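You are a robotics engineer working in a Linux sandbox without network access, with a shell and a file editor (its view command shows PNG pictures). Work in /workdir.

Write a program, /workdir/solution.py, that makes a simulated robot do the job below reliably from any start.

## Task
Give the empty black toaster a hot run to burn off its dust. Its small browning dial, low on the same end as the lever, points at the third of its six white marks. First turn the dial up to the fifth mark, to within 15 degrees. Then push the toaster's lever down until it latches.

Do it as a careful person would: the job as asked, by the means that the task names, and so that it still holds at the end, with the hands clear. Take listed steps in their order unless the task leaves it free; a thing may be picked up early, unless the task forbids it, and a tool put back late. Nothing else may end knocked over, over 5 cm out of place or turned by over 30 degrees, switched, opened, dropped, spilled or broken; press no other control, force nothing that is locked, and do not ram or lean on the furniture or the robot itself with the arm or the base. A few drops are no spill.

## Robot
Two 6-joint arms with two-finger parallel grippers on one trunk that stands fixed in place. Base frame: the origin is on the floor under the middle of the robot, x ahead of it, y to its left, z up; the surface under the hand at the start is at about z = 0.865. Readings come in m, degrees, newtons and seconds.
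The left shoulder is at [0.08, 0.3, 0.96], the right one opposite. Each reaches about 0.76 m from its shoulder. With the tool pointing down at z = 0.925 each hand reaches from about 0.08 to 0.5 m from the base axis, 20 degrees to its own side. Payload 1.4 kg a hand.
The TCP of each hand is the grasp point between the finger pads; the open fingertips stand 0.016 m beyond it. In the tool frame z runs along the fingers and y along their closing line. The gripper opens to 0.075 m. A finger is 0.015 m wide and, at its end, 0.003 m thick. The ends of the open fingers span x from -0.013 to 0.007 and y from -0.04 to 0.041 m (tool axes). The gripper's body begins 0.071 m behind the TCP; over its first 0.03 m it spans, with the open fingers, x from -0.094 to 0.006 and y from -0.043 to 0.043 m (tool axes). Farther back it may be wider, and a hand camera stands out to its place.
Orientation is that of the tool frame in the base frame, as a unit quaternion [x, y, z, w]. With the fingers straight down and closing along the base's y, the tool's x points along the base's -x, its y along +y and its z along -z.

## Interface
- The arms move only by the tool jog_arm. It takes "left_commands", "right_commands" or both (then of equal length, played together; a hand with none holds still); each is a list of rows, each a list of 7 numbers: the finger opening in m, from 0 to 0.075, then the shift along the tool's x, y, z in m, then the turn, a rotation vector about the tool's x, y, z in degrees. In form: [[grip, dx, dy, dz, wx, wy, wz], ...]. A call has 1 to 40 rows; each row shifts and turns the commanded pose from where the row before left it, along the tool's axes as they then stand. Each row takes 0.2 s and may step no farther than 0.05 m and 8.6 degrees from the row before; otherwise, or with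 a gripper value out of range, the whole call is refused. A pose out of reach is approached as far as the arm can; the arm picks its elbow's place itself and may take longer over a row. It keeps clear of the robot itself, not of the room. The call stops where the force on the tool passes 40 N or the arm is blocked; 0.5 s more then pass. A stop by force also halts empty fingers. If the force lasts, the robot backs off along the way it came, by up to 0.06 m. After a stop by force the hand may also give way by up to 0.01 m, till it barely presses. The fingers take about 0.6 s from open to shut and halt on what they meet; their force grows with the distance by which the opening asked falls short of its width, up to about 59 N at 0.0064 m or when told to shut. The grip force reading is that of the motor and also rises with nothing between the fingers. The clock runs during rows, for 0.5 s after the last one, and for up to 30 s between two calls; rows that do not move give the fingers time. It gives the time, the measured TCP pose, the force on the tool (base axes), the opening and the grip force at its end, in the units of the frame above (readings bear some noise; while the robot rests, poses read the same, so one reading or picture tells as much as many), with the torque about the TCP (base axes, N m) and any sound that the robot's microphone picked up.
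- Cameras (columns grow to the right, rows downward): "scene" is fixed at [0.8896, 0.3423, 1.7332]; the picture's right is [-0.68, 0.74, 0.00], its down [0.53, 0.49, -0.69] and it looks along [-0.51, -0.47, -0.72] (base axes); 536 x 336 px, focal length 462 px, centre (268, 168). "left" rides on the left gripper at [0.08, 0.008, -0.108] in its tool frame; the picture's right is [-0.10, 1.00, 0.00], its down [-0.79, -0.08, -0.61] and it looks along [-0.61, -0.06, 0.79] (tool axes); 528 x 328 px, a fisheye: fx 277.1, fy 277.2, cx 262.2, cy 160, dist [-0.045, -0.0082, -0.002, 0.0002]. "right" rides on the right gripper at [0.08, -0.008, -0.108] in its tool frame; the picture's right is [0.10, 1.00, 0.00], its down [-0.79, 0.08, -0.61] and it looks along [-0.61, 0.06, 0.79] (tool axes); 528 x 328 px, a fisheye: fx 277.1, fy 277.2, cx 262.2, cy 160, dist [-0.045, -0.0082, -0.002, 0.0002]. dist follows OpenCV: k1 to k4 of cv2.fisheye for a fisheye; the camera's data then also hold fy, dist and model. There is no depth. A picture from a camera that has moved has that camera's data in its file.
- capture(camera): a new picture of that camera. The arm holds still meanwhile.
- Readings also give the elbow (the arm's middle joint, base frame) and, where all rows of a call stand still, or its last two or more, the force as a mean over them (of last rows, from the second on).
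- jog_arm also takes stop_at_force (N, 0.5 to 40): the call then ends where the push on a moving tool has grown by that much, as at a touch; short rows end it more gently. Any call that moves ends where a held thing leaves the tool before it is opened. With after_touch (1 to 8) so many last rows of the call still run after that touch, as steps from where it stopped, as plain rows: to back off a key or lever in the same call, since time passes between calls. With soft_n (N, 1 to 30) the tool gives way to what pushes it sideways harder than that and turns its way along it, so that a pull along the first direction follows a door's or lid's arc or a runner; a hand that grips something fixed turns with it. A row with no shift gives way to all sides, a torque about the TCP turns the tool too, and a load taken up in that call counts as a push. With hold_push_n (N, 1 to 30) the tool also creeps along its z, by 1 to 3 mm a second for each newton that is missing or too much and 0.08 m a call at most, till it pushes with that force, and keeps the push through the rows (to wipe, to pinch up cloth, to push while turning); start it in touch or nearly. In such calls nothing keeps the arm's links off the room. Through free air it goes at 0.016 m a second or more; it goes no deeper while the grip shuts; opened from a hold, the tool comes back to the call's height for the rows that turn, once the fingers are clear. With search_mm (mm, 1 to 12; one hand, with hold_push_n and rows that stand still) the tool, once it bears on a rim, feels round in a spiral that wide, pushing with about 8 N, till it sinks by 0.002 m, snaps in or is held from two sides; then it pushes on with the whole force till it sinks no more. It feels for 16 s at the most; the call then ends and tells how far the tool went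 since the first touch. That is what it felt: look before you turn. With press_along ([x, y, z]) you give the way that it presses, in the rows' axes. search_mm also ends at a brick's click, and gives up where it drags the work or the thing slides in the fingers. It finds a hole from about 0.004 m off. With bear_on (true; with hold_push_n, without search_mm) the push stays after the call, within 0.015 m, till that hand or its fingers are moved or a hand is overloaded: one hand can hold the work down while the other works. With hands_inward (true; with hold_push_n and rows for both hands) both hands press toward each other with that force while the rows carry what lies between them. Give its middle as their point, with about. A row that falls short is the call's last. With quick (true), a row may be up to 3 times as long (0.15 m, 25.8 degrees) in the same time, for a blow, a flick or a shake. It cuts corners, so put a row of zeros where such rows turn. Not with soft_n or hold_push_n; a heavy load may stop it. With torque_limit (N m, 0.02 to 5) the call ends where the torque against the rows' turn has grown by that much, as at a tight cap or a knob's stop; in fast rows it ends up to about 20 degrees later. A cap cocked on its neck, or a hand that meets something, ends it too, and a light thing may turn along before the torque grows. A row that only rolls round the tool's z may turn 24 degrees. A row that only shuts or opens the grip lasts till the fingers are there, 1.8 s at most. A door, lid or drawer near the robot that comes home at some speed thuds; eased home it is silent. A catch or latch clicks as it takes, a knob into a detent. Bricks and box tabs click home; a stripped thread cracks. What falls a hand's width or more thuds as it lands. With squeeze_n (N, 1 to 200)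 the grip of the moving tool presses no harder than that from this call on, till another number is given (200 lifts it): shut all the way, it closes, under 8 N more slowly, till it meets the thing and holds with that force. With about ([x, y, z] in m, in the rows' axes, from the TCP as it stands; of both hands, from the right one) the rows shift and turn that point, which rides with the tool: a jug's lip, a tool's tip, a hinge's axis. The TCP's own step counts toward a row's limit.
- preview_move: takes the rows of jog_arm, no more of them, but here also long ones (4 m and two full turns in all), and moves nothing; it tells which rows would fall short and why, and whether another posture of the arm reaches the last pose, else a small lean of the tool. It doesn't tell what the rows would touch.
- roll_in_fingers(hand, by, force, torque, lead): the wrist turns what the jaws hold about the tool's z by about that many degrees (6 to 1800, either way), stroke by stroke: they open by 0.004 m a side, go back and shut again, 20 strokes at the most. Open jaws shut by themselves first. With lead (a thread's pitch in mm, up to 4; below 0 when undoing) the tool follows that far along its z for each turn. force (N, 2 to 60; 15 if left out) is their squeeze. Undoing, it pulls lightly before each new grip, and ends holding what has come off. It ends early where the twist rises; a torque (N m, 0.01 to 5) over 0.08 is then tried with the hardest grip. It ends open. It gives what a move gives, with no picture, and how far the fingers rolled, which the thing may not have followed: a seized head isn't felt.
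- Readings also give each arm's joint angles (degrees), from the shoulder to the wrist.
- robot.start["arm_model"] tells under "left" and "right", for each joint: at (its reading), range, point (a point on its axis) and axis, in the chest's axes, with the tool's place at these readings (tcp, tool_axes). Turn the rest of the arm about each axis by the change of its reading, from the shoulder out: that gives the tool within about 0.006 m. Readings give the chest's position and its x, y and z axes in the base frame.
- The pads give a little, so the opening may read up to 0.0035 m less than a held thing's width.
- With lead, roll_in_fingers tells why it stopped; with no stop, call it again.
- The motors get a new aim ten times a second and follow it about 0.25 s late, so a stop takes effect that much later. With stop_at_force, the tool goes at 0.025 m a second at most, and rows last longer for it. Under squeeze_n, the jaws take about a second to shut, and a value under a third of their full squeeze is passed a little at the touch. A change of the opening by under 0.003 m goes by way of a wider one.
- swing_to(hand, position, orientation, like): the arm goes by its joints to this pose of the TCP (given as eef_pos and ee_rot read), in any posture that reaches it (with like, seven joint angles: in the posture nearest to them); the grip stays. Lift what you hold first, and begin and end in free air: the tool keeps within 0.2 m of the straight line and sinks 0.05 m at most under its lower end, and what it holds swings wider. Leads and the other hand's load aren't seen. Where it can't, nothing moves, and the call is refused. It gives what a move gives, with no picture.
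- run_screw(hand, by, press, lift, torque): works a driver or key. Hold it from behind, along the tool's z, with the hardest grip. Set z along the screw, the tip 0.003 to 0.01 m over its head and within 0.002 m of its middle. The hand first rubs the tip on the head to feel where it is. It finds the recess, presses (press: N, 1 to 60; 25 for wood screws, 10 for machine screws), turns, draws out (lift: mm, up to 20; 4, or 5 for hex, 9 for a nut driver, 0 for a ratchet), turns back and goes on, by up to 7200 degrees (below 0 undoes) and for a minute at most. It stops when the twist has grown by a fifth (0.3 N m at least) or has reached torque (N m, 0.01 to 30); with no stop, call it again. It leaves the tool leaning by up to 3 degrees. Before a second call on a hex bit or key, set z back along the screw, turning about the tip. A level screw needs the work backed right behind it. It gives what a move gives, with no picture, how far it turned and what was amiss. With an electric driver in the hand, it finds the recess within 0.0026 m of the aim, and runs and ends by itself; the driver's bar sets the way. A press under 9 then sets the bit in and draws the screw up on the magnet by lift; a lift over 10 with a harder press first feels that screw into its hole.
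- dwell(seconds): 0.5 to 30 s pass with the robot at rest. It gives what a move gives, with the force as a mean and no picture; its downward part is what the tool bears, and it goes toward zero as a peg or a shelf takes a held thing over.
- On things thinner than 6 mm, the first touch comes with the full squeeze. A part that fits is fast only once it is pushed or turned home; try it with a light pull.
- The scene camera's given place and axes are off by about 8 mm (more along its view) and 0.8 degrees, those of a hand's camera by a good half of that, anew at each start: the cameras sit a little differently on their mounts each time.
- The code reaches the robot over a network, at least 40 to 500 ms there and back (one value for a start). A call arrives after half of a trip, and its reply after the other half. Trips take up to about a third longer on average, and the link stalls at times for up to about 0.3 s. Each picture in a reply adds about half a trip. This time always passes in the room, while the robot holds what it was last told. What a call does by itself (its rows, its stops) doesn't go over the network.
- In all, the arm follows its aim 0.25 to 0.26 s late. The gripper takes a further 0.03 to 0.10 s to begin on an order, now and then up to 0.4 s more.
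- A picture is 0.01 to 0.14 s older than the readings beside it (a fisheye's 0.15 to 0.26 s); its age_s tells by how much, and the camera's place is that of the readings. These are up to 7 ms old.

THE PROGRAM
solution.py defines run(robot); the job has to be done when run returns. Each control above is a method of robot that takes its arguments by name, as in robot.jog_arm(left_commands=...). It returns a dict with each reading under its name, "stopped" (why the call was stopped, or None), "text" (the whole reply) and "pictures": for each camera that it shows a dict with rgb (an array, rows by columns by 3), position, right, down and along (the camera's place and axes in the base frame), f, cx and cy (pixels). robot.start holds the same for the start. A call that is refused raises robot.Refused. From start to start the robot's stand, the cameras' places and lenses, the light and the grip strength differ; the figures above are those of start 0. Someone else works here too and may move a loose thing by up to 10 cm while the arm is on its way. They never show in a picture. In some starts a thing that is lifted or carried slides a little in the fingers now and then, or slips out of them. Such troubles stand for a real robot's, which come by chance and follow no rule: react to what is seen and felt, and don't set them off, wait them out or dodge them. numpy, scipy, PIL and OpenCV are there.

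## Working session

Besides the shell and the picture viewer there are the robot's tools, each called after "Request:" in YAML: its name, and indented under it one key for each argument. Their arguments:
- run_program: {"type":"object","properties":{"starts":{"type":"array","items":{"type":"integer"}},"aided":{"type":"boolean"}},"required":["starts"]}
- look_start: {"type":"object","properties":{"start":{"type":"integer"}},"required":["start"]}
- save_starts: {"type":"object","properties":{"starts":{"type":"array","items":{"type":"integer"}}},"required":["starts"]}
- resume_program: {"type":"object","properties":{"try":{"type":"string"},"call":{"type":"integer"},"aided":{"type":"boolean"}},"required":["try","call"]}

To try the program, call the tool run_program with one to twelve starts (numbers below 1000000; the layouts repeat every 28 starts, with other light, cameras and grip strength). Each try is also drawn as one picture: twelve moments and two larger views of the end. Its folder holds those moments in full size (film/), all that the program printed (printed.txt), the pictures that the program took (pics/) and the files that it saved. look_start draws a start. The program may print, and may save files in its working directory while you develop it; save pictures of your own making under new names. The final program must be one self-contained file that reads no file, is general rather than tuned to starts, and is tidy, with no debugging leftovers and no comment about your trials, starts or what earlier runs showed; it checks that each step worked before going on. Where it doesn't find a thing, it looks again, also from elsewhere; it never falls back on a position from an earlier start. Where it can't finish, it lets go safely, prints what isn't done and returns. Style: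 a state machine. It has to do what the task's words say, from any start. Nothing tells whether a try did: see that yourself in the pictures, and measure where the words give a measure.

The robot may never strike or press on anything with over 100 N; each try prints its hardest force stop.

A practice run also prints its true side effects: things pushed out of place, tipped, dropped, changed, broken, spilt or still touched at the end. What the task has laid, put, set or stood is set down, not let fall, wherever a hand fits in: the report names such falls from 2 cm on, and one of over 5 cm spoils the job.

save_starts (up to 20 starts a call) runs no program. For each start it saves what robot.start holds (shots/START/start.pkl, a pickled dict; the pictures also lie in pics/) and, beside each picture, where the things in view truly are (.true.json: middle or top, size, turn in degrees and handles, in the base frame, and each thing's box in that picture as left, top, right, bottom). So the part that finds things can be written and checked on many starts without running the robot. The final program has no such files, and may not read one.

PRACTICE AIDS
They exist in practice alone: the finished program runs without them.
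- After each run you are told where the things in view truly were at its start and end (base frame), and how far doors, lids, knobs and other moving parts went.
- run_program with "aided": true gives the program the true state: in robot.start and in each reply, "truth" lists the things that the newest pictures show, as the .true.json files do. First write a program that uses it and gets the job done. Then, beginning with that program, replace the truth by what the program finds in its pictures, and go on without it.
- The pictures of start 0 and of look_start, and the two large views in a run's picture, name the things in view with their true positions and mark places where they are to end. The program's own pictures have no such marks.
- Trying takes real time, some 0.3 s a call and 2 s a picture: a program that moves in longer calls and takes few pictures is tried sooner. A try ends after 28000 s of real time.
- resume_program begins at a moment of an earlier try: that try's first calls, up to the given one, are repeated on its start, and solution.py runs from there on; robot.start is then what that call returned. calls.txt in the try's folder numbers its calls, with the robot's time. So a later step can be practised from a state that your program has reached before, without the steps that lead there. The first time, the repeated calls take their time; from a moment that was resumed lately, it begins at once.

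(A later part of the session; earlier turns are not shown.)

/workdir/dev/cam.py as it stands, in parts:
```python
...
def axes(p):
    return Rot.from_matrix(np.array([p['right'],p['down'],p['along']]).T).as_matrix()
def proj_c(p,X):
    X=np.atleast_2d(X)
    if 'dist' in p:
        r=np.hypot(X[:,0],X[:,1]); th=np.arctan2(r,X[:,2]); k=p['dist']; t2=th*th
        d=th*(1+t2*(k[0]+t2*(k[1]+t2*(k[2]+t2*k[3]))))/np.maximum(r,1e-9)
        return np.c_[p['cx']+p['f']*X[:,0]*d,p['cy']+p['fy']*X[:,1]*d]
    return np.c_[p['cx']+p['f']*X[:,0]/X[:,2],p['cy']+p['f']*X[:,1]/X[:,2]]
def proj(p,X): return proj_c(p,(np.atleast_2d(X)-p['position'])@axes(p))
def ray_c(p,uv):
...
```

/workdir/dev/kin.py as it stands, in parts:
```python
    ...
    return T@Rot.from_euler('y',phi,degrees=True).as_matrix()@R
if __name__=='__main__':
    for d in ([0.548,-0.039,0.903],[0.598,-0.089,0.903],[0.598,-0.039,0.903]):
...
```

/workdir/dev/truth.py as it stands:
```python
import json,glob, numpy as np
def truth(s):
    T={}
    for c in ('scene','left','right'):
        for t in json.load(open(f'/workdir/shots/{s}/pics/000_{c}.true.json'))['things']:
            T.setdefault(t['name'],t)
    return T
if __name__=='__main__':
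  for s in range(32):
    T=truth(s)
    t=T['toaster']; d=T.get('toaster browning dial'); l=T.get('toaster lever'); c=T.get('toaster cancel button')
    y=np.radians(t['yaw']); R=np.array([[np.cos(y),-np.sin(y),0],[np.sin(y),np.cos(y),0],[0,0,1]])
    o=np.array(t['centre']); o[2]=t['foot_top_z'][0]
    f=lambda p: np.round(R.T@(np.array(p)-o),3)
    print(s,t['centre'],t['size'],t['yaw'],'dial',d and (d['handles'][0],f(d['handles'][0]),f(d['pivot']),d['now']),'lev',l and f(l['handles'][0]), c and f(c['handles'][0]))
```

View /workdir/dev/v.png

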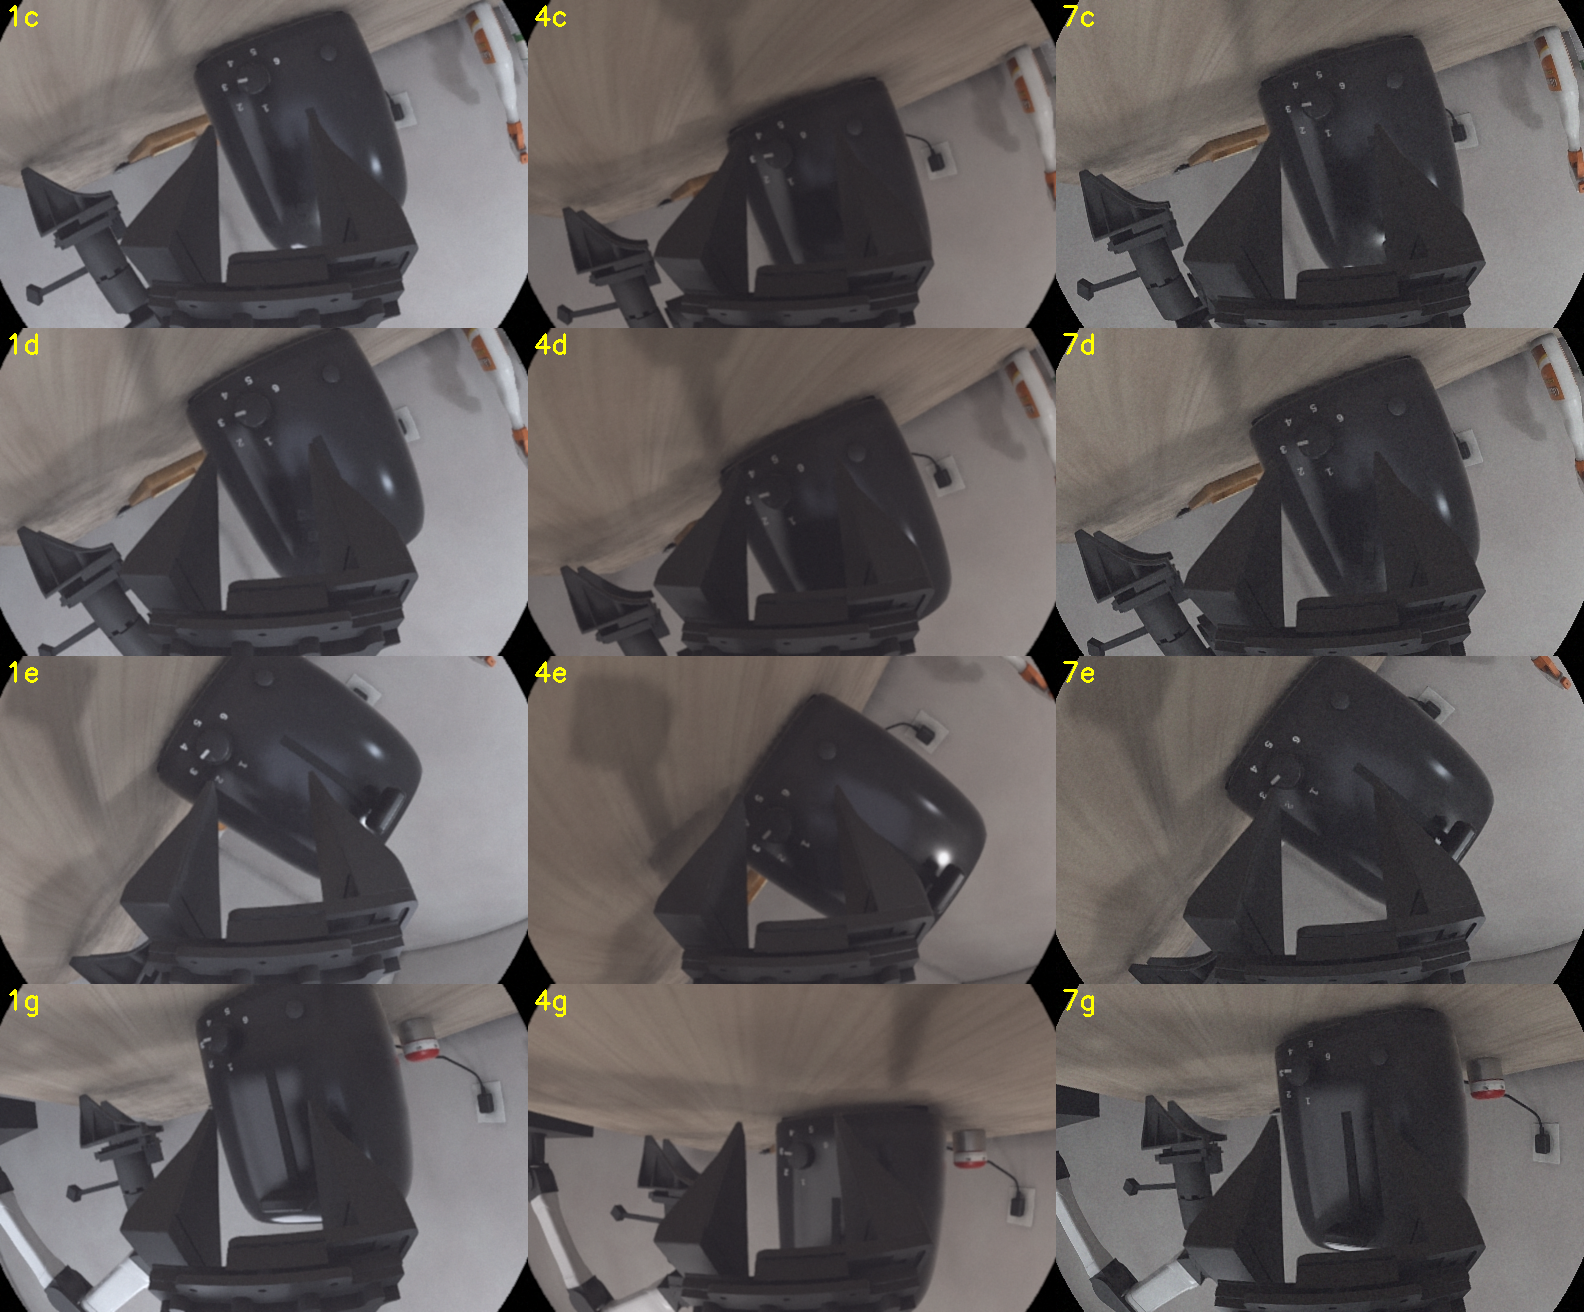

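View /workdir/runs/004_start4/film.png

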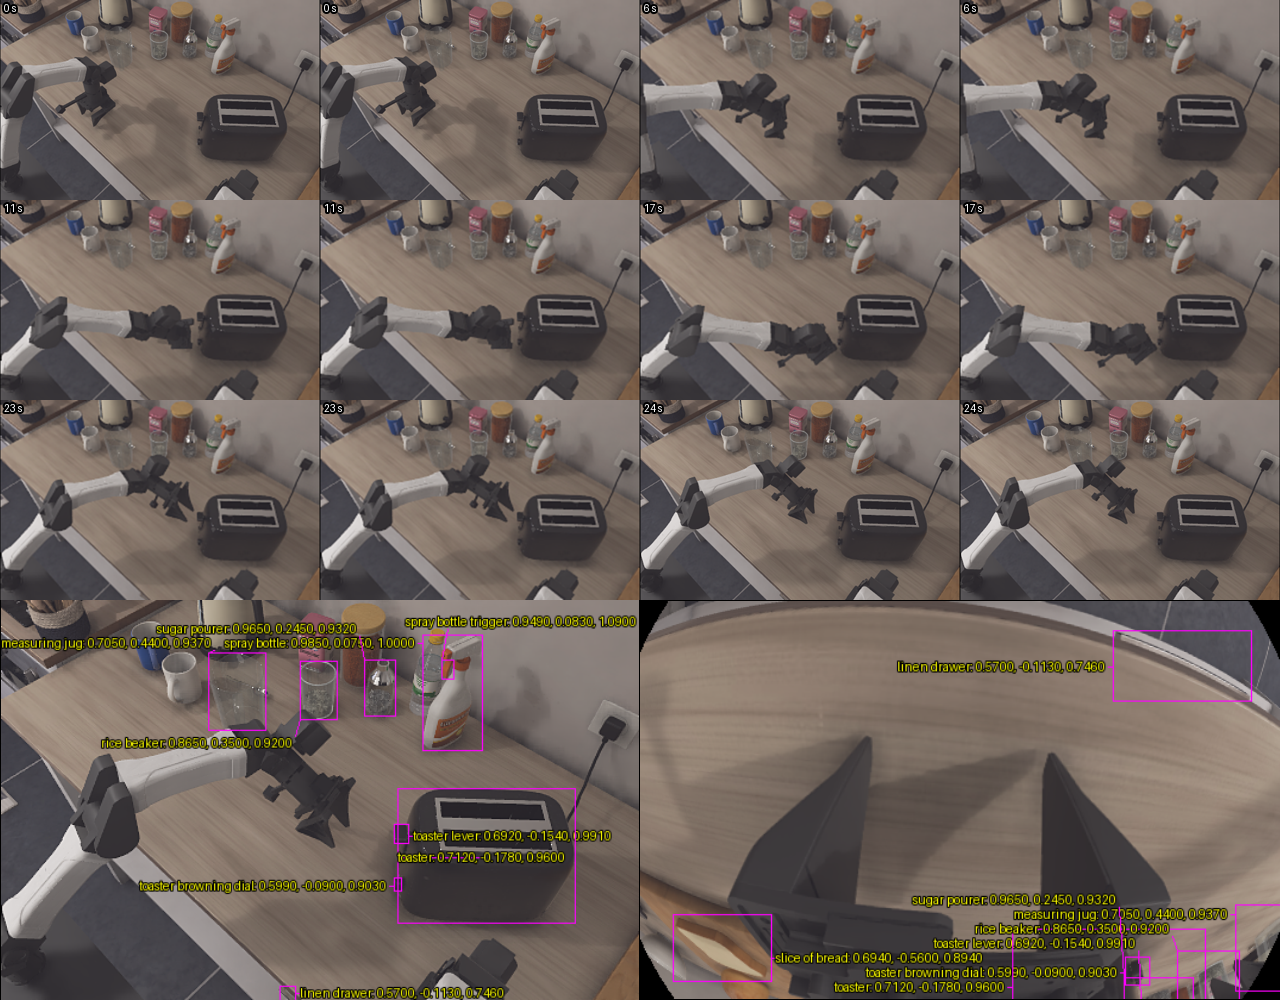

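```bash
cd /workdir; python3 - <<'E'
import pickle,cv2,numpy as np,glob
ims=[]
for s in (1,2,5):
  for n in ['a','b','h','i']:
    im=pickle.load(open(f'/workdir/runs/004_start{s}/{n}.pkl','rb'))['pictures']['left']['rgb'][:,:,::-1].copy()
    im=(np.clip((im-25.)/170,0,1)**0.7*255).astype(np.uint8)
    cv2.putText(im,f'{s}{n}',(5,25),0,0.9,(0,255,255),2); ims.append(im)
ims=[np.vstack(ims[i:i+4]) for i in range(0,12,4)]
cv2.imwrite('/workdir/dev/v.png',np.hstack(ims))
E
cd dev; cat > m4.py <<'E'
from cam import *
from truth import truth
ims=[]
for s in range(16):
    p=pickle.load(open(f'/workdir/shots/{s}/start.pkl','rb'))['pictures']['scene']
    t=truth(s)['toaster']; o=np.array(t['centre']); o[2]=1.055; Rt=Rot.from_euler('z',t['yaw'],degrees=True).as_matrix()
    X,Y=np.meshgrid(np.arange(-0.14,0.14,0.001),np.arange(0.2,-0.2,-0.001))
    uv=proj(p,np.c_[X.ravel(),Y.ravel(),0*X.ravel()]@Rt.T+o).astype(np.float32).reshape(*X.shape,2)
    im=cv2.remap(p['rgb'][:,:,::-1].copy(),uv[...,0],uv[...,1],cv2.INTER_CUBIC)
    cv2.rectangle(im,(140-85,200-135),(140+85,200+135),(0,255,0),1); ims.append(im)
cv2.imwrite('v2.png',np.vstack([np.hstack(ims[i:i+6]) for i in (0,6)]))
E
python3 m4.py
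```

```text
(no output)
```

View /workdir/dev/v.png

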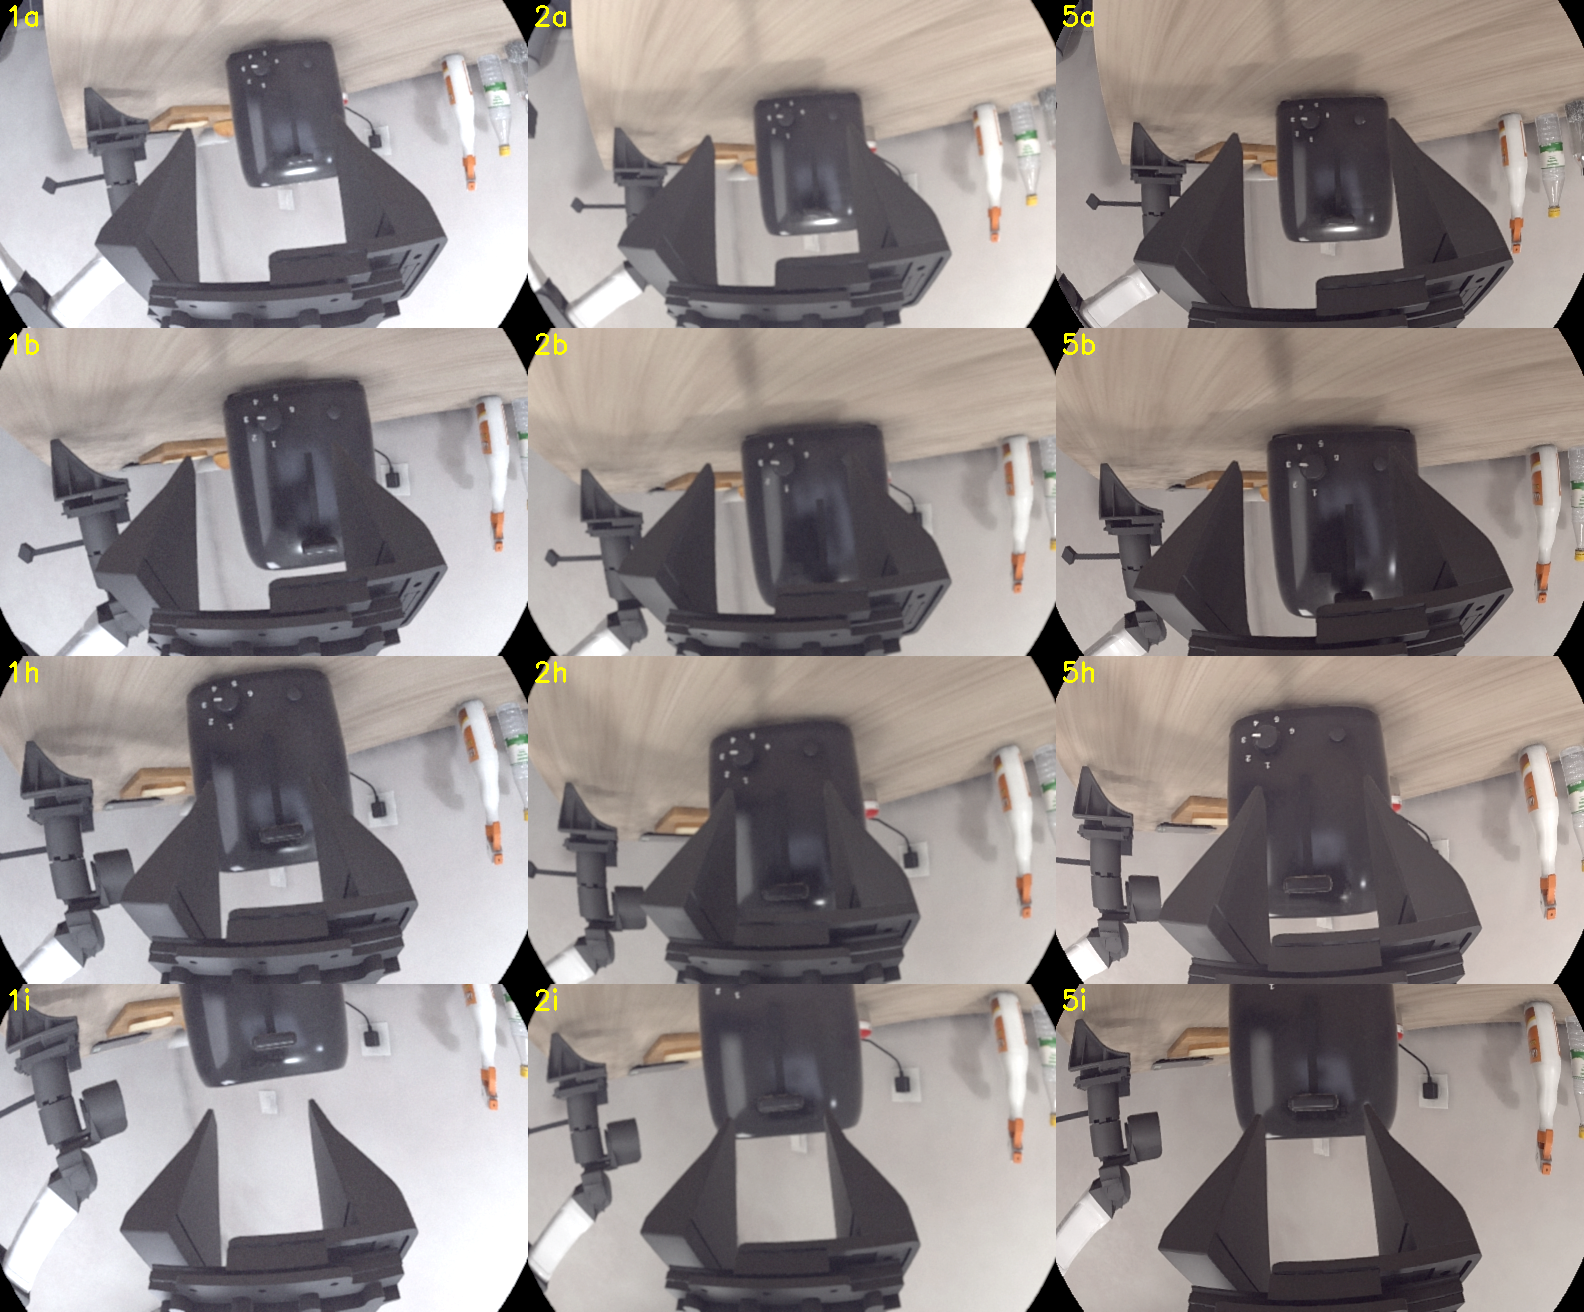

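View /workdir/dev/v2.png

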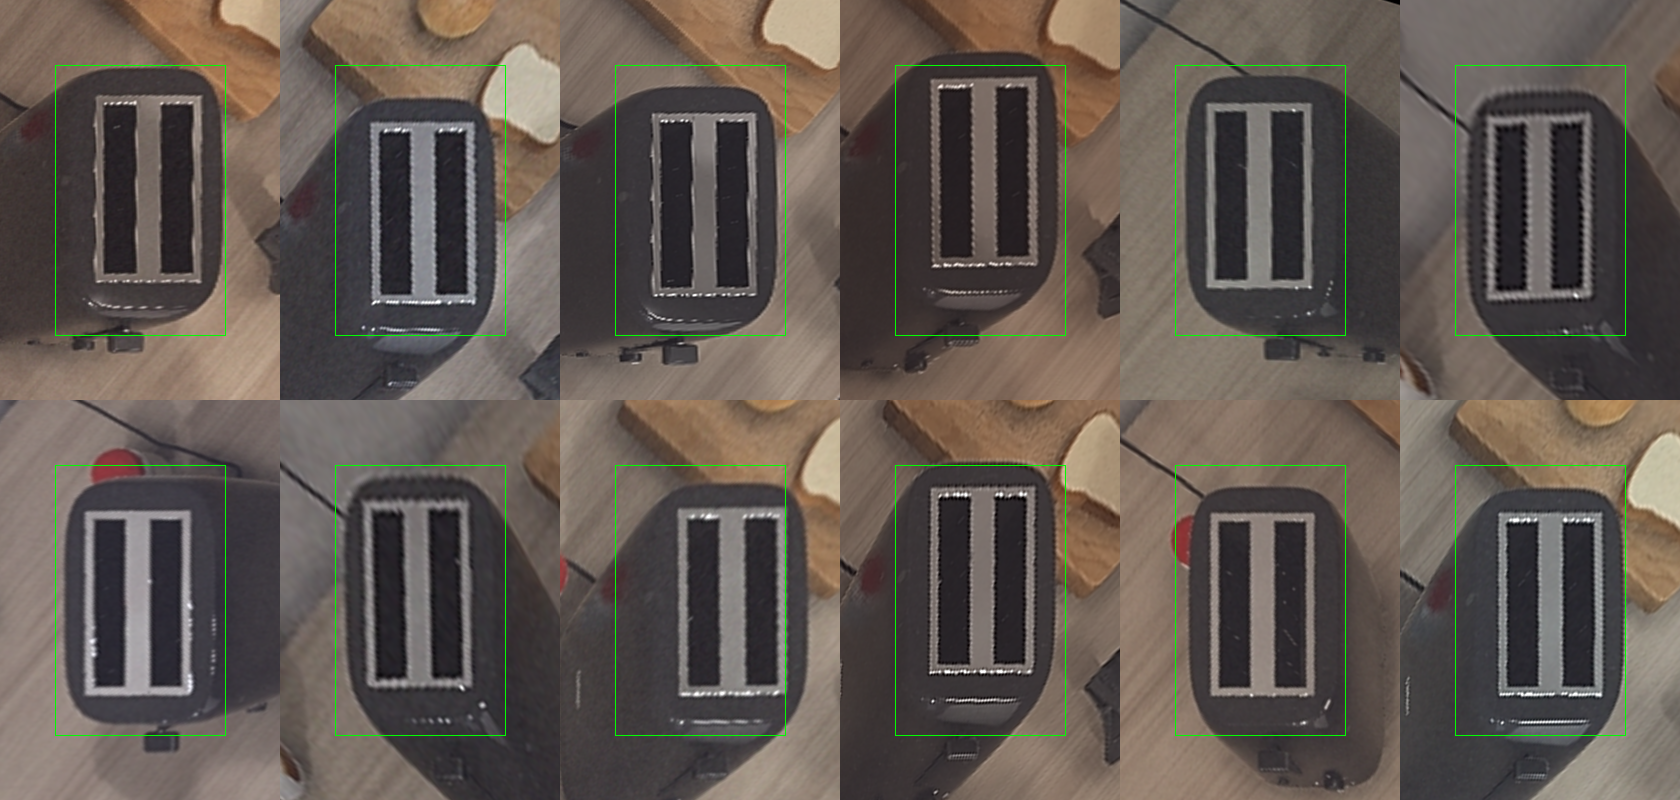

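```bash
cd /workdir/dev; cat > tips.py <<'E'
from cam import *
from scipy import ndimage as ndi
from scipy.optimize import least_squares
def grey(p): return p['rgb'].astype(np.float32).mean(2)
def find_tips(p,exp):
    """exp: expected pixels"""
    g=cv2.GaussianBlur(grey(p),(0,0),0.8); out=[]
    for u,v in exp:
        x0,y0=int(u)-30,int(v)-30
        w=g[y0:y0+75,x0:x0+61]
        w=cv2.resize(w,None,fx=4,fy=4,interpolation=cv2.INTER_CUBIC)
        lo,hi=np.percentile(w,4),np.median(w[:60])
        lab,n=ndi.label(w<lo+0.45*(hi-lo))
        k=np.bincount(lab[-1][lab[-1]>0]).argmax()
        y,x=np.nonzero(lab==k); top=y.min(); s=y<top+8
        out.append([x0+(x[s].mean()+.5)/4-.5,y0+top/4-.5])
    return np.array(out)
if __name__=='__main__':
    import glob
    ims=[]
    C0=np.array([0.08,0.008,-0.108]); 
    for d in sorted(glob.glob('/workdir/runs/004_start*/f75.pkl')):
        obs=[]
        for n in ('f75','f20'):
            D=pickle.load(open(d.replace('f75',n),'rb')); p=D['pictures']['left']; t,R=D['pose']; A=R.T@axes(p)
            gap=0.075 if n=='f75' else 0.02
            X=np.array([[0.004,-gap/2-.0015,0.016],[0.004,gap/2+.0015,0.016]])
            e=proj_c(p,(X-C0)@A); u=find_tips(p,e); obs.append((X,u,A))
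            for q in u:
                x,y=int(q[0])-20,int(q[1])-12
                im=cv2.resize(p['rgb'][y:y+50,x:x+40,::-1],None,fx=6,fy=6,interpolation=cv2.INTER_CUBIC)
                cv2.circle(im,(int((q[0]-x+.5)*6),int((q[1]-y+.5)*6)),2,(0,0,255),-1); ims.append(im)
        f=lambda c,O: np.concatenate([(proj_c(p,(X-c)@A)-u).ravel() for X,u,A in O])
        r=least_squares(f,C0,args=(obs,)); r1=least_squares(f,C0,args=(obs[:1],))
        print(d,(r.x-C0)*1000,r.fun.round(2),(r1.x-C0)*1000,r1.fun.round(2))
    ims=ims[:16]
    cv2.imwrite('v.png',np.vstack([np.hstack(ims[i:i+8]) for i in (0,8)]))
    A=Rot.from_rotvec([-28.45,-31.34,91.78],degrees=True).as_matrix(); res=[]
    for s in range(32):
        p=pickle.load(open(f'/workdir/shots/{s}/start.pkl','rb'))['pictures']['left']; gap=0.075
        X=np.array([[0.004,-gap/2-.0015,0.016],[0.004,gap/2+.0015,0.016]])
        u=find_tips(p,proj_c(p,(X-C0)@A)); r=least_squares(f,C0,args=([(X,u,A)],)); res.append((r.x-C0)*1000)
    res=np.array(res); print(res.round(1).T, np.median(res,0),res.std(0))
E
python3 tips.py
```

```text
/workdir/runs/004_start1/f75.pkl [-6.9173  0.0053  0.395 ] [-0.2  -0.8   0.13  0.81  0.27 -0.33 -0.26  0.29] [-6.8318  0.0085  0.2269] [-0.1  -0.83  0.05  0.81]
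/workdir/runs/004_start2/f75.pkl [-1.4877  6.3655 -1.4021] [-0.28  0.09 -0.25 -0.64  0.36  0.54  0.16  0.02] [-1.2863  6.232  -1.4149] [ 0.04  0.35 -0.02 -0.34]
/workdir/runs/004_start4/f75.pkl [ 1.1273  1.0988 -0.0347] [ 0.04  0.16  0.22 -0.43  0.25  0.1  -0.47  0.17] [ 1.311   1.1861 -0.1958] [ 0.03  0.29 -0.02 -0.28]
/workdir/runs/004_start5/f75.pkl [-10.613    1.6338  10.4686] [-0.54 -0.69 -0.09  0.01  0.79  0.02 -0.23  0.63] [-10.2833   1.5114  10.2544] [-0.05 -0.39  0.02  0.38]
/workdir/runs/004_start7/f75.pkl [-5.021  -4.1733  4.9587] [-0.06 -0.54  0.15 -0.11  0.21  0.32 -0.31  0.31] [-4.7941 -4.1266  4.901 ] [-0.02 -0.22  0.01  0.22]
[[ -3.5  -7.3  -1.6  -9.4   1.3 -10.4  -0.9  -5.7  -1.    0.4  -2.8   1.6  -3.7  -2.3  -4.6  -0.9  -3.1  -3.4  -7.3  -0.6   4.    3.2  -5.6  -3.1   1.4   0.7  -1.
    1.9   5.4   2.8   1.3  -3.3]
 [  1.2  -0.1   6.4  -1.2   1.1   1.7  -1.6  -4.   -2.9   1.8  -3.6  -1.    1.   -3.2   3.5  -2.1  -3.4  -1.3  -2.7   2.7  -1.7  -1.   -3.9   0.8   1.   -4.7   0.8
   -2.3   2.4   0.9   0.4   1.7]
 [  6.9   0.6  -1.1   8.4  -0.1  10.3  -1.5   6.    1.6  -2.3   4.1  -1.8   4.8   1.7   6.8  -4.8  -0.2   2.5   7.6   0.4  -2.   -2.9   2.5   0.4   2.6  -5.4   4.6
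    1.8  -1.7   0.8  -4.9   6.8]] [-1.3119 -0.5183  1.2207] [3.7359 2.4991 4.0193]
```

View /workdir/dev/v.png

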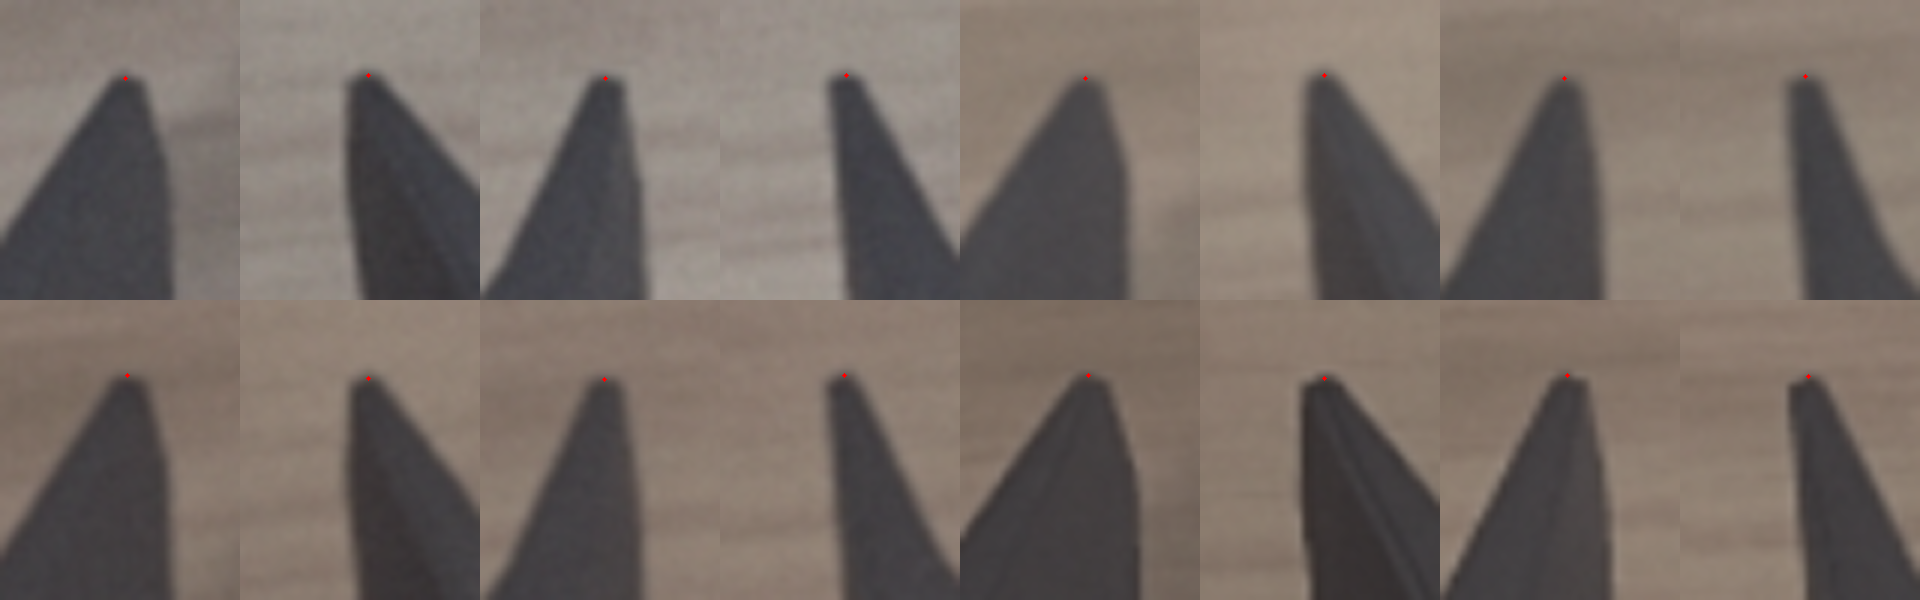

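```bash
cd /workdir/dev; cat > vis.py <<'E'
from cam import *
from tips import find_tips, grey
from scipy import ndimage as ndi
from scipy.optimize import least_squares
from scipy.spatial import ConvexHull
import itertools, glob, os, json
# toaster frame: origin on the counter under the middle, x right, y inward, z up
DIAL=np.array([0.03,-0.135,0.038])
ang=np.radians(np.arange(6)*50.)
MARKS=DIAL+0.0222*np.c_[np.sin(ang),0*ang,np.cos(ang)]
SH=dict(n=5.,ins=np.array([0.004,0,0.002,0.004,0.007,0.012,0.022]),insy=np.array([0.004,0,0.002,0.004,0.007,0.012,0.022]))
ZS=np.array([0.006,0.02,0.09,0.14,0.168,0.182,0.19])
def body(n,ins,insy,k=48):
    t=(np.arange(k)+.5)*2*np.pi/k
    c,s=np.cos(t),np.sin(t); r=(abs(c)**n+abs(s)**n)**(-1/n)
    return np.concatenate([np.c_[(0.085-a)*r*c,(0.135-b)*r*s,np.full(k,z)] for z,a,b in zip(ZS,ins,insy)])
def spots(p,size,centre,radius):
    g=grey(p); fine=cv2.GaussianBlur(g,(0,0),0.22*size)
    ground=cv2.medianBlur(np.uint8(g),int(1.5*size)*2+1).astype(np.float32)
    r=fine-ground
    dark=ground<0.5*(np.percentile(g[40:-40,60:-60],10)+np.percentile(g[40:-40,60:-60],85))
    y,x=np.nonzero((r==ndi.maximum_filter(r,int(size/2)*2+1))&(r>6)&dark)
    k=np.hypot(x-centre[0],y-centre[1])<radius; x,y=x[k],y[k]
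    d=cv2.GaussianBlur(g,(0,0),0.6)-ground; h=int(round(0.75*size)); out=[]
    Y,X=np.mgrid[-h:h+1,-h:h+1]; disc=np.hypot(X,Y)<=h+.3; rim=(np.hypot(X,Y)>h-.7)&disc
    for i,j in zip(x,y):
        if not(h<=i<g.shape[1]-h and h<=j<g.shape[0]-h): continue
        win=fine[j-h:j+h+1,i-h:i+h+1]
        amp=fine[j,i]-np.percentile(win[rim],80)
        if amp<3 : continue
        w=d[j-h:j+h+1,i-h:i+h+1]; w=np.clip(w-0.3*w[disc].max(),0,None)*disc
        out.append([i+(X*w).sum()/w.sum(),j+(Y*w).sum()/w.sum(),amp])
    out=np.array(out).reshape(-1,3)
    return out[np.argsort(-out[:,2])[:40]]
def match(p,Rc,c,radius=150):
    """Rc,c camera axes and place in toaster frame"""
    P=(MARKS-c)@Rc; D=(DIAL-c)@Rc; size=0.005*p['f']/np.linalg.norm(D)
    S=spots(p,max(size,4.5),proj_c(p,D)[0],radius)
    r=ray_c(p,S[:,:2])@Rc.T; ok=r[:,1]>0.2; S,r=S[ok],r[ok]
    X=c+r*((DIAL[1]-c[1])/r[:,1])[:,None]; z=X[:,0]+1j*X[:,2]
    m=(MARKS[:,0]+1j*MARKS[:,2]); best=(0,None)
    for a,b in itertools.combinations(range(6),2):
        if b-a<2: continue
        k=(z[None]-z[:,None])/(m[b]-m[a])
        I,J=np.nonzero((abs(k)>0.55)&(abs(k)<1.7)&(abs(np.angle(k))<0.38))
        if not len(I): continue
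        pred=z[I,None]+k[I,J][:,None]*(m-m[a])
        d=abs(pred[:,:,None]-z)/abs(k[I,J])[:,None,None]
        sc=np.clip(1-(d.min(2)/0.004)**2,0,None).sum(1); i=sc.argmax()
        if sc[i]>best[0]: best=(sc[i],d[i].argmin(1),d[i].min(1)<0.004)
    if best[0]<3.3: return None,S
    return (np.nonzero(best[2])[0],S[best[1][best[2]],:2]),S
def outline(p,Rc,c,V,step=6):
    X=(V-c)@Rc; m=X.mean(0); m/=np.linalg.norm(m); B=Rot.align_vectors([m],[[0,0,1]])[0].as_matrix(); Y=X@B
    h=ConvexHull(Y[:,:2]/Y[:,2:]).vertices; h2=np.roll(h,-1)
    L=np.linalg.norm(proj_c(p,X[h])-proj_c(p,X[h2]),axis=1); cum=np.r_[0,np.cumsum(L)]
    s=np.arange(0,cum[-1],step); i=np.searchsorted(cum,s,'right')-1; w=((s-cum[i])/L[i])[:,None]
    A,Bv=X[h[i]],X[h2[i]]; P=A+(Bv-A)*w; uv=proj_c(p,P); t=proj_c(p,P+(Bv-A)*0.01)-uv
    t/=np.linalg.norm(t,axis=1)[:,None]
    return h[i],h2[i],w,uv,np.c_[t[:,1],-t[:,0]]
def finger_mask(p,Ct,At,gap):
    mask=np.zeros(p['rgb'].shape[:2],np.uint8)
    F=np.array([[0.004,0,0.016],[-0.007,0,0.016],[0.004,0.003,0.016],[0.005,0.018,-0.022],[0.005,0.024,-0.04],[0.005,0.024,-0.058],[0.005,0,-0.06],[-0.085,0,-0.056],[-0.06,0.024,-0.056]])
    parts=[(F+[0,gap/2,0])*[1,s,1] for s in (1,-1)]+[np.array([[x,y,z] for x in (0.006,-0.09) for y in (-0.045,0.045) for z in (-0.056,-0.12)])]
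    for Q in parts:
        E=np.concatenate([np.linspace(a,b,6) for a,b in itertools.combinations(Q,2)])
        cv2.fillConvexPoly(mask,cv2.convexHull(np.int32(proj_c(p,(E-Ct)@At))),1)
    return mask
def edges(p,uv,nr,mask,reach):
    g=cv2.GaussianBlur(grey(p),(0,0),0.8); s=np.arange(-reach-4,reach+4.01,0.5)
    Q=uv[:,None]+s[None,:,None]*nr[:,None]
    prof=ndi.map_coordinates(g,[Q[...,1],Q[...,0]],order=1,cval=0)
    bad=ndi.map_coordinates(mask,[Q[...,1],Q[...,0]],order=0,cval=1)|(np.hypot(Q[...,0]-p['cx'],Q[...,1]-p['cy'])>250)
    d=prof[:,4:]-prof[:,:-4]; sd=s[2:-2]; d[:,:5]=0; d[:,-5:]=0
    k=d.argmax(1); i=np.arange(len(k)); k=np.clip(k,6,d.shape[1]-7)
    W=np.clip(np.stack([d[i,k+j] for j in range(-3,4)],1)-0.5*d[i,k][:,None],0,None)+1e-9
    off=sd[k]+0.5*(W@np.arange(-3,4))/W.sum(1)
    ok=(d[i,k]>12)&~bad.any(1)&(prof[i,k+8]>1.35*prof[i,k-4])
    return off,ok
def load_all(pattern):
    V=[]
    for d in sorted(glob.glob(pattern)):
        if not os.path.exists(d+'/f75.pkl'): continue
        D=pickle.load(open(d+'/f75.pkl','rb')); p=D['pictures']['left']; t,R=D['pose']; A=Rot.from_rotvec([-28.45,-31.34,91.78],degrees=True).as_matrix()
        C0=np.array([0.08,0.008,-0.108]); X=np.array([[0.004,-0.039,0.016],[0.004,0.039,0.016]])
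        u=find_tips(p,proj_c(p,(X-C0)@A)); Ct=least_squares(lambda c:(proj_c(p,(X-c)@A)-u).ravel(),C0).x
        for n in 'abcdefghi':
            D=pickle.load(open(f'{d}/{n}.pkl','rb')); p=D['pictures']['left']
            T=[t for t in D['truth'] if t['name']=='toaster'][0]
            Rt=Rot.from_euler('z',T['yaw'],degrees=True).as_matrix(); o=np.array(T['centre']); o[2]=0.865
            t,R=D['pose']; R=axes(p)@A.T; t=p['position']-R@C0
            V.append(dict(name=d.split('start')[-1]+n,p=p,Ct=Ct,At=A,gap=0.075 if n in 'ab' else 0.05,R=Rt.T@R,t=Rt.T@(t-o),Rt=Rt,o=o))
    return V
def draw(v,Rc,c,Vb,marks=MARKS,sc=2):
    p=v['p']; im=p['rgb'][:,:,::-1].copy(); im=(np.clip((im-25.)/170,0,1)**0.7*255).astype(np.uint8)
    im=cv2.resize(im,None,fx=sc,fy=sc,interpolation=cv2.INTER_CUBIC)
    pt=lambda u:(int((u[0]+.5)*sc),int((u[1]+.5)*sc))
    m=cv2.resize(v['mask'],None,fx=sc,fy=sc,interpolation=cv2.INTER_NEAREST)
    cv2.drawContours(im,cv2.findContours(m,cv2.RETR_LIST,cv2.CHAIN_APPROX_NONE)[0],-1,(255,128,0),1)
    _,_,_,uv,nr=outline(p,Rc,c,Vb); off,ok=edges(p,uv,nr,v['mask'],4)
    for u,k in zip(uv,ok): cv2.circle(im,pt(u),1,(0,255,0) if k else (0,0,255),-1)
    for u in proj_c(p,(marks-c)@Rc): cv2.circle(im,pt(u),7,(0,255,255),1)
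    cv2.putText(im,v['name'],(5,25),0,0.9,(0,255,255),2)
    return im
if __name__=='__main__':
    V=load_all('/workdir/runs/004_start*'); Vb=body(**SH); keep=[]
    for v in V:
        p=v['p']; Rc=v['R']@v['At']; c=v['t']+v['R']@v['Ct']; v['mask']=finger_mask(p,v['Ct'],v['At'],v['gap'])
        m,S=match(p,Rc,c)
        if m is None: print(v['name'],'no ring',len(S)); continue
        un=lambda x:(Rot.from_rotvec(x[:3]).as_matrix()@Rc,c+x[3:])
        def f(x,E=None):
            R,cc=un(x); r=[(proj_c(p,(MARKS[m[0]]-cc)@R)-m[1]).ravel()/0.5,x[:3]/0.07,x[3:]/0.03]
            if E is not None: r.append(((proj_c(p,(E[0]-cc)@R)-E[1])*E[2]).sum(1)/2)
            return np.concatenate(r)
        x=least_squares(f,np.zeros(6)).x; x0=x.copy()
        for reach in (12,7,4):
            a,b,w,uv,nr=outline(p,*un(x),Vb); off,ok=edges(p,uv,nr,v['mask'],reach)
            E=((Vb[a]+(Vb[b]-Vb[a])*w)[ok],(uv+off[:,None]*nr)[ok],nr[ok])
            r=least_squares(f,x,args=(E,),loss='soft_l1'); x=r.x
        v['Rc'],v['c']=un(x); v['m']=m; keep.append(v)
        print(v['name'],len(S),m[0],np.degrees(x0[:3]).round(1),np.degrees(x[:3]).round(1),(x[3:]*1000).round(1),ok.sum(),round(r.cost,1))
    pickle.dump(keep,open('views.pkl','wb'))
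    ims=[draw(v,v['Rc'],v['c'],Vb) for v in keep[:7:1]]
    cv2.imwrite('v.png',np.vstack([np.hstack([ims[i],ims[j]]) for i,j in ((0,1),(4,5))]))
E
python3 vis.py
```

```text
1a 22 [0 1 2 3 4 5] [ 1.3  3.5 -0.7] [4.4 3.7 0.2] [ 7.4 -3.5  1. ] 60 20.7
1b 29 [0 1 2 3 4 5] [ 0.9  3.1 -0.1] [6.  3.4 0.6] [ 9.7 -5.9 -6. ] 51 20.5
1c 23 [0 1 2 3 4 5] [0.8 2.7 0.4] [5.2 3.6 1. ] [13.3 -3.9 -1.7] 72 41.5
1d 21 [0 1 2 3 4 5] [1.3 2.7 0. ] [4.1 3.1 0.8] [13.3 -2.9  4.5] 72 38.5
1e 17 [0 1 2 3 4 5] [0.7 2.3 0.3] [ 4.3  1.8 -0.1] [10.7 -6.   4.4] 70 31.5
1f 14 [0 1 2 3 4 5] [ 3.1  2.4 -0.9] [10.   4.7  0.4] [ 15.2  -1.2 -25.6] 41 27.9
1g 17 [0 1 3 4 5] [ 8.2  7.  -0.3] [8.8 7.2 0.3] [-0.1 15.4 43.5] 49 16.4
1h 16 [0 1 2 3 4 5] [2.3 3.5 0. ] [5.1 3.6 0.3] [11.2 -8.  -8. ] 61 25.7
1i no ring 11
2a 15 [0 1 2 3 4 5] [-2.8  0.6  0.4] [-2.3  0.7 -0.2] [-5.6 -2.1 -6.8] 36 11.0
2b 11 [0 1 2 3 4 5] [-0.8  0.7  0.4] [0.2 1.  0.6] [ -2.6  -3.8 -17.2] 33 11.8
2c 12 [0 1 2 3 4 5] [-1.3  0.6  0.8] [-0.7  2.4  2.3] [  2.6  -2.4 -11.5] 51 22.5
2d 12 [0 1 2 3 4 5] [-1.1  0.6  0.8] [-3.9  1.4  3.3] [ 5.1  0.6 -0.8] 52 23.8
2e 9 [0 1 2 4 5] [-6.1  1.4 -2.1] [-4.6  0.9  1.8] [-0.9 -0.7  2. ] 61 16.8
2f 10 [0 1 2 3 4 5] [-2.8  1.4 -1.3] [2.  3.4 3.4] [  5.    8.4 -25.5] 24 18.0
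2g 10 [0 1 3 4 5] [-5.5 -0.6  0.3] [-5.3  0.8  1. ] [  5.9 -10.3 -14.4] 34 14.4
2h 9 [0 1 2 3 4 5] [-3.7  1.   0.1] [ 0.5  0.7 -0.5] [ -7.2 -10.7 -14.6] 25 8.3
2i no ring 6
4a 13 [0 1 2 3 4 5] [-3.1  0.6 -0. ] [-3.8  0.4 -2. ] [-18.1  -3.2  -9.9] 31 5.7
4b 15 [0 1 2 3 4 5] [-2.6  0.9  0.4] [-1.2  1.1 -0.9] [-13.7  -7.3 -22.2] 28 8.7
4c 12 [0 1 2 3 4 5] [-1.7  1.1  1.3] [-2.2  2.5  1.3] [ -7.8  -2.6 -16.7] 30 12.1
4d 13 [0 1 2 3 4 5] [-2.9  1.6 -0.2] [-5.7  2.4  1.8] [-7.6 -1.  -4.3] 48 25.2
4e 14 [0 1 2 3 4 5] [-7.8  2.4 -0.8] [-7.3  2.2  1. ] [-12.3   2.4  -0.2] 61 17.7
4f 11 [0 1 2 3 4 5] [-6.1  1.8 -3. ] [-2.   3.2  1.2] [ -8.3   1.  -24.4] 15 13.3
4g 13 [0 1 2 3 4 5] [-7.9 -1.5 -2.8] [-6.6 -1.2 -0.8] [  2.9 -22.4 -35.2] 39 13.2
4h 8 [0 1 2 3 4 5] [-11.4  -4.   -1.7] [-11.2  -3.1  -0.6] [  4.  -29.4 -57. ] 35 18.7
4i no ring 7
5a 16 [0 1 2 3 4 5] [-2.  -2.   1.5] [-2.2 -2.4  1.3] [ -7.   -4.3 -11.8] 28 4.2
5b 12 [0 1 2 3 4 5] [-1.6 -1.7  1.7] [-1.2 -1.4  1.9] [ -2.7  -4.3 -14.9] 35 13.6
5c 12 [0 1 2 3 4 5] [-1.5 -1.7  1.9] [ 1.6 -0.4  4. ] [  3.6  -4.8 -23.6] 33 20.8
5d 10 [0 1 2 3 4 5] [-1.  -1.5  1.8] [-0.2  0.2  4.1] [  3.   -3.5 -16.9] 41 26.9
5e 7 [0 1 4 5] [-1.9 -1.3  0.2] [-2.8 -1.   2.7] [-3.  -2.8 -9.4] 55 25.3
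5f 11 [0 1 2 3 4 5] [-3.2 -0.5  0.8] [0.7 0.7 5.1] [  4.2   8.9 -20.8] 17 19.0
5g 11 [0 1 2 3 4 5] [-7.3 -3.6 -0. ] [-6.6 -3.5  1.4] [  5.9 -17.1 -28.4] 34 10.3
5h 12 [0 1 2 3 4 5] [-3.4 -0.8  2.4] [ 0.7 -1.3  1.7] [ -5.6 -11.7 -11.3] 33 9.1
5i no ring 1
7a 26 [0 1 2 3 4 5] [ 0.3 -0.5 -0.4] [ 2.2 -0.4  0.1] [ 0.7 -5.8 -3.8] 56 13.4
7b 25 [0 1 2 3 4 5] [ 0.3 -0.3 -0.2] [ 4.  -0.1  0.5] [  3.   -6.9 -12.4] 47 20.0
7c 24 [0 1 2 3 4 5] [-0.3 -0.6  0.5] [3.6 0.3 0.8] [ 4.3 -5.8 -8.5] 54 30.4
7d 21 [0 1 2 3 4 5] [ 0.4 -0.6  0.1] [3.3 0.8 0.8] [ 3.3 -4.7 -7.3] 62 35.5
7e 16 [0 1 2 3 4 5] [-0.4 -0.5  0.6] [ 0.8 -0.4 -0.2] [-0.4 -4.3  0.7] 62 25.7
7f 14 [0 1 2 3 4 5] [ 0.9 -0.3 -1.8] [5.6 1.8 2.8] [  8.7  10.2 -19.8] 25 18.2
7g 28 [0 1 2 3 4 5] [ 4.9  0.9 -1.3] [4.3 2.2 0.1] [-4.2  4.3 26.2] 47 23.7
7h 16 [0 1 2 3 4 5] [-0.1 -0.4 -0.1] [ 5.6 -0.6 -0.3] [ -1.3 -15.  -20.4] 36 12.8
7i no ring 7
```

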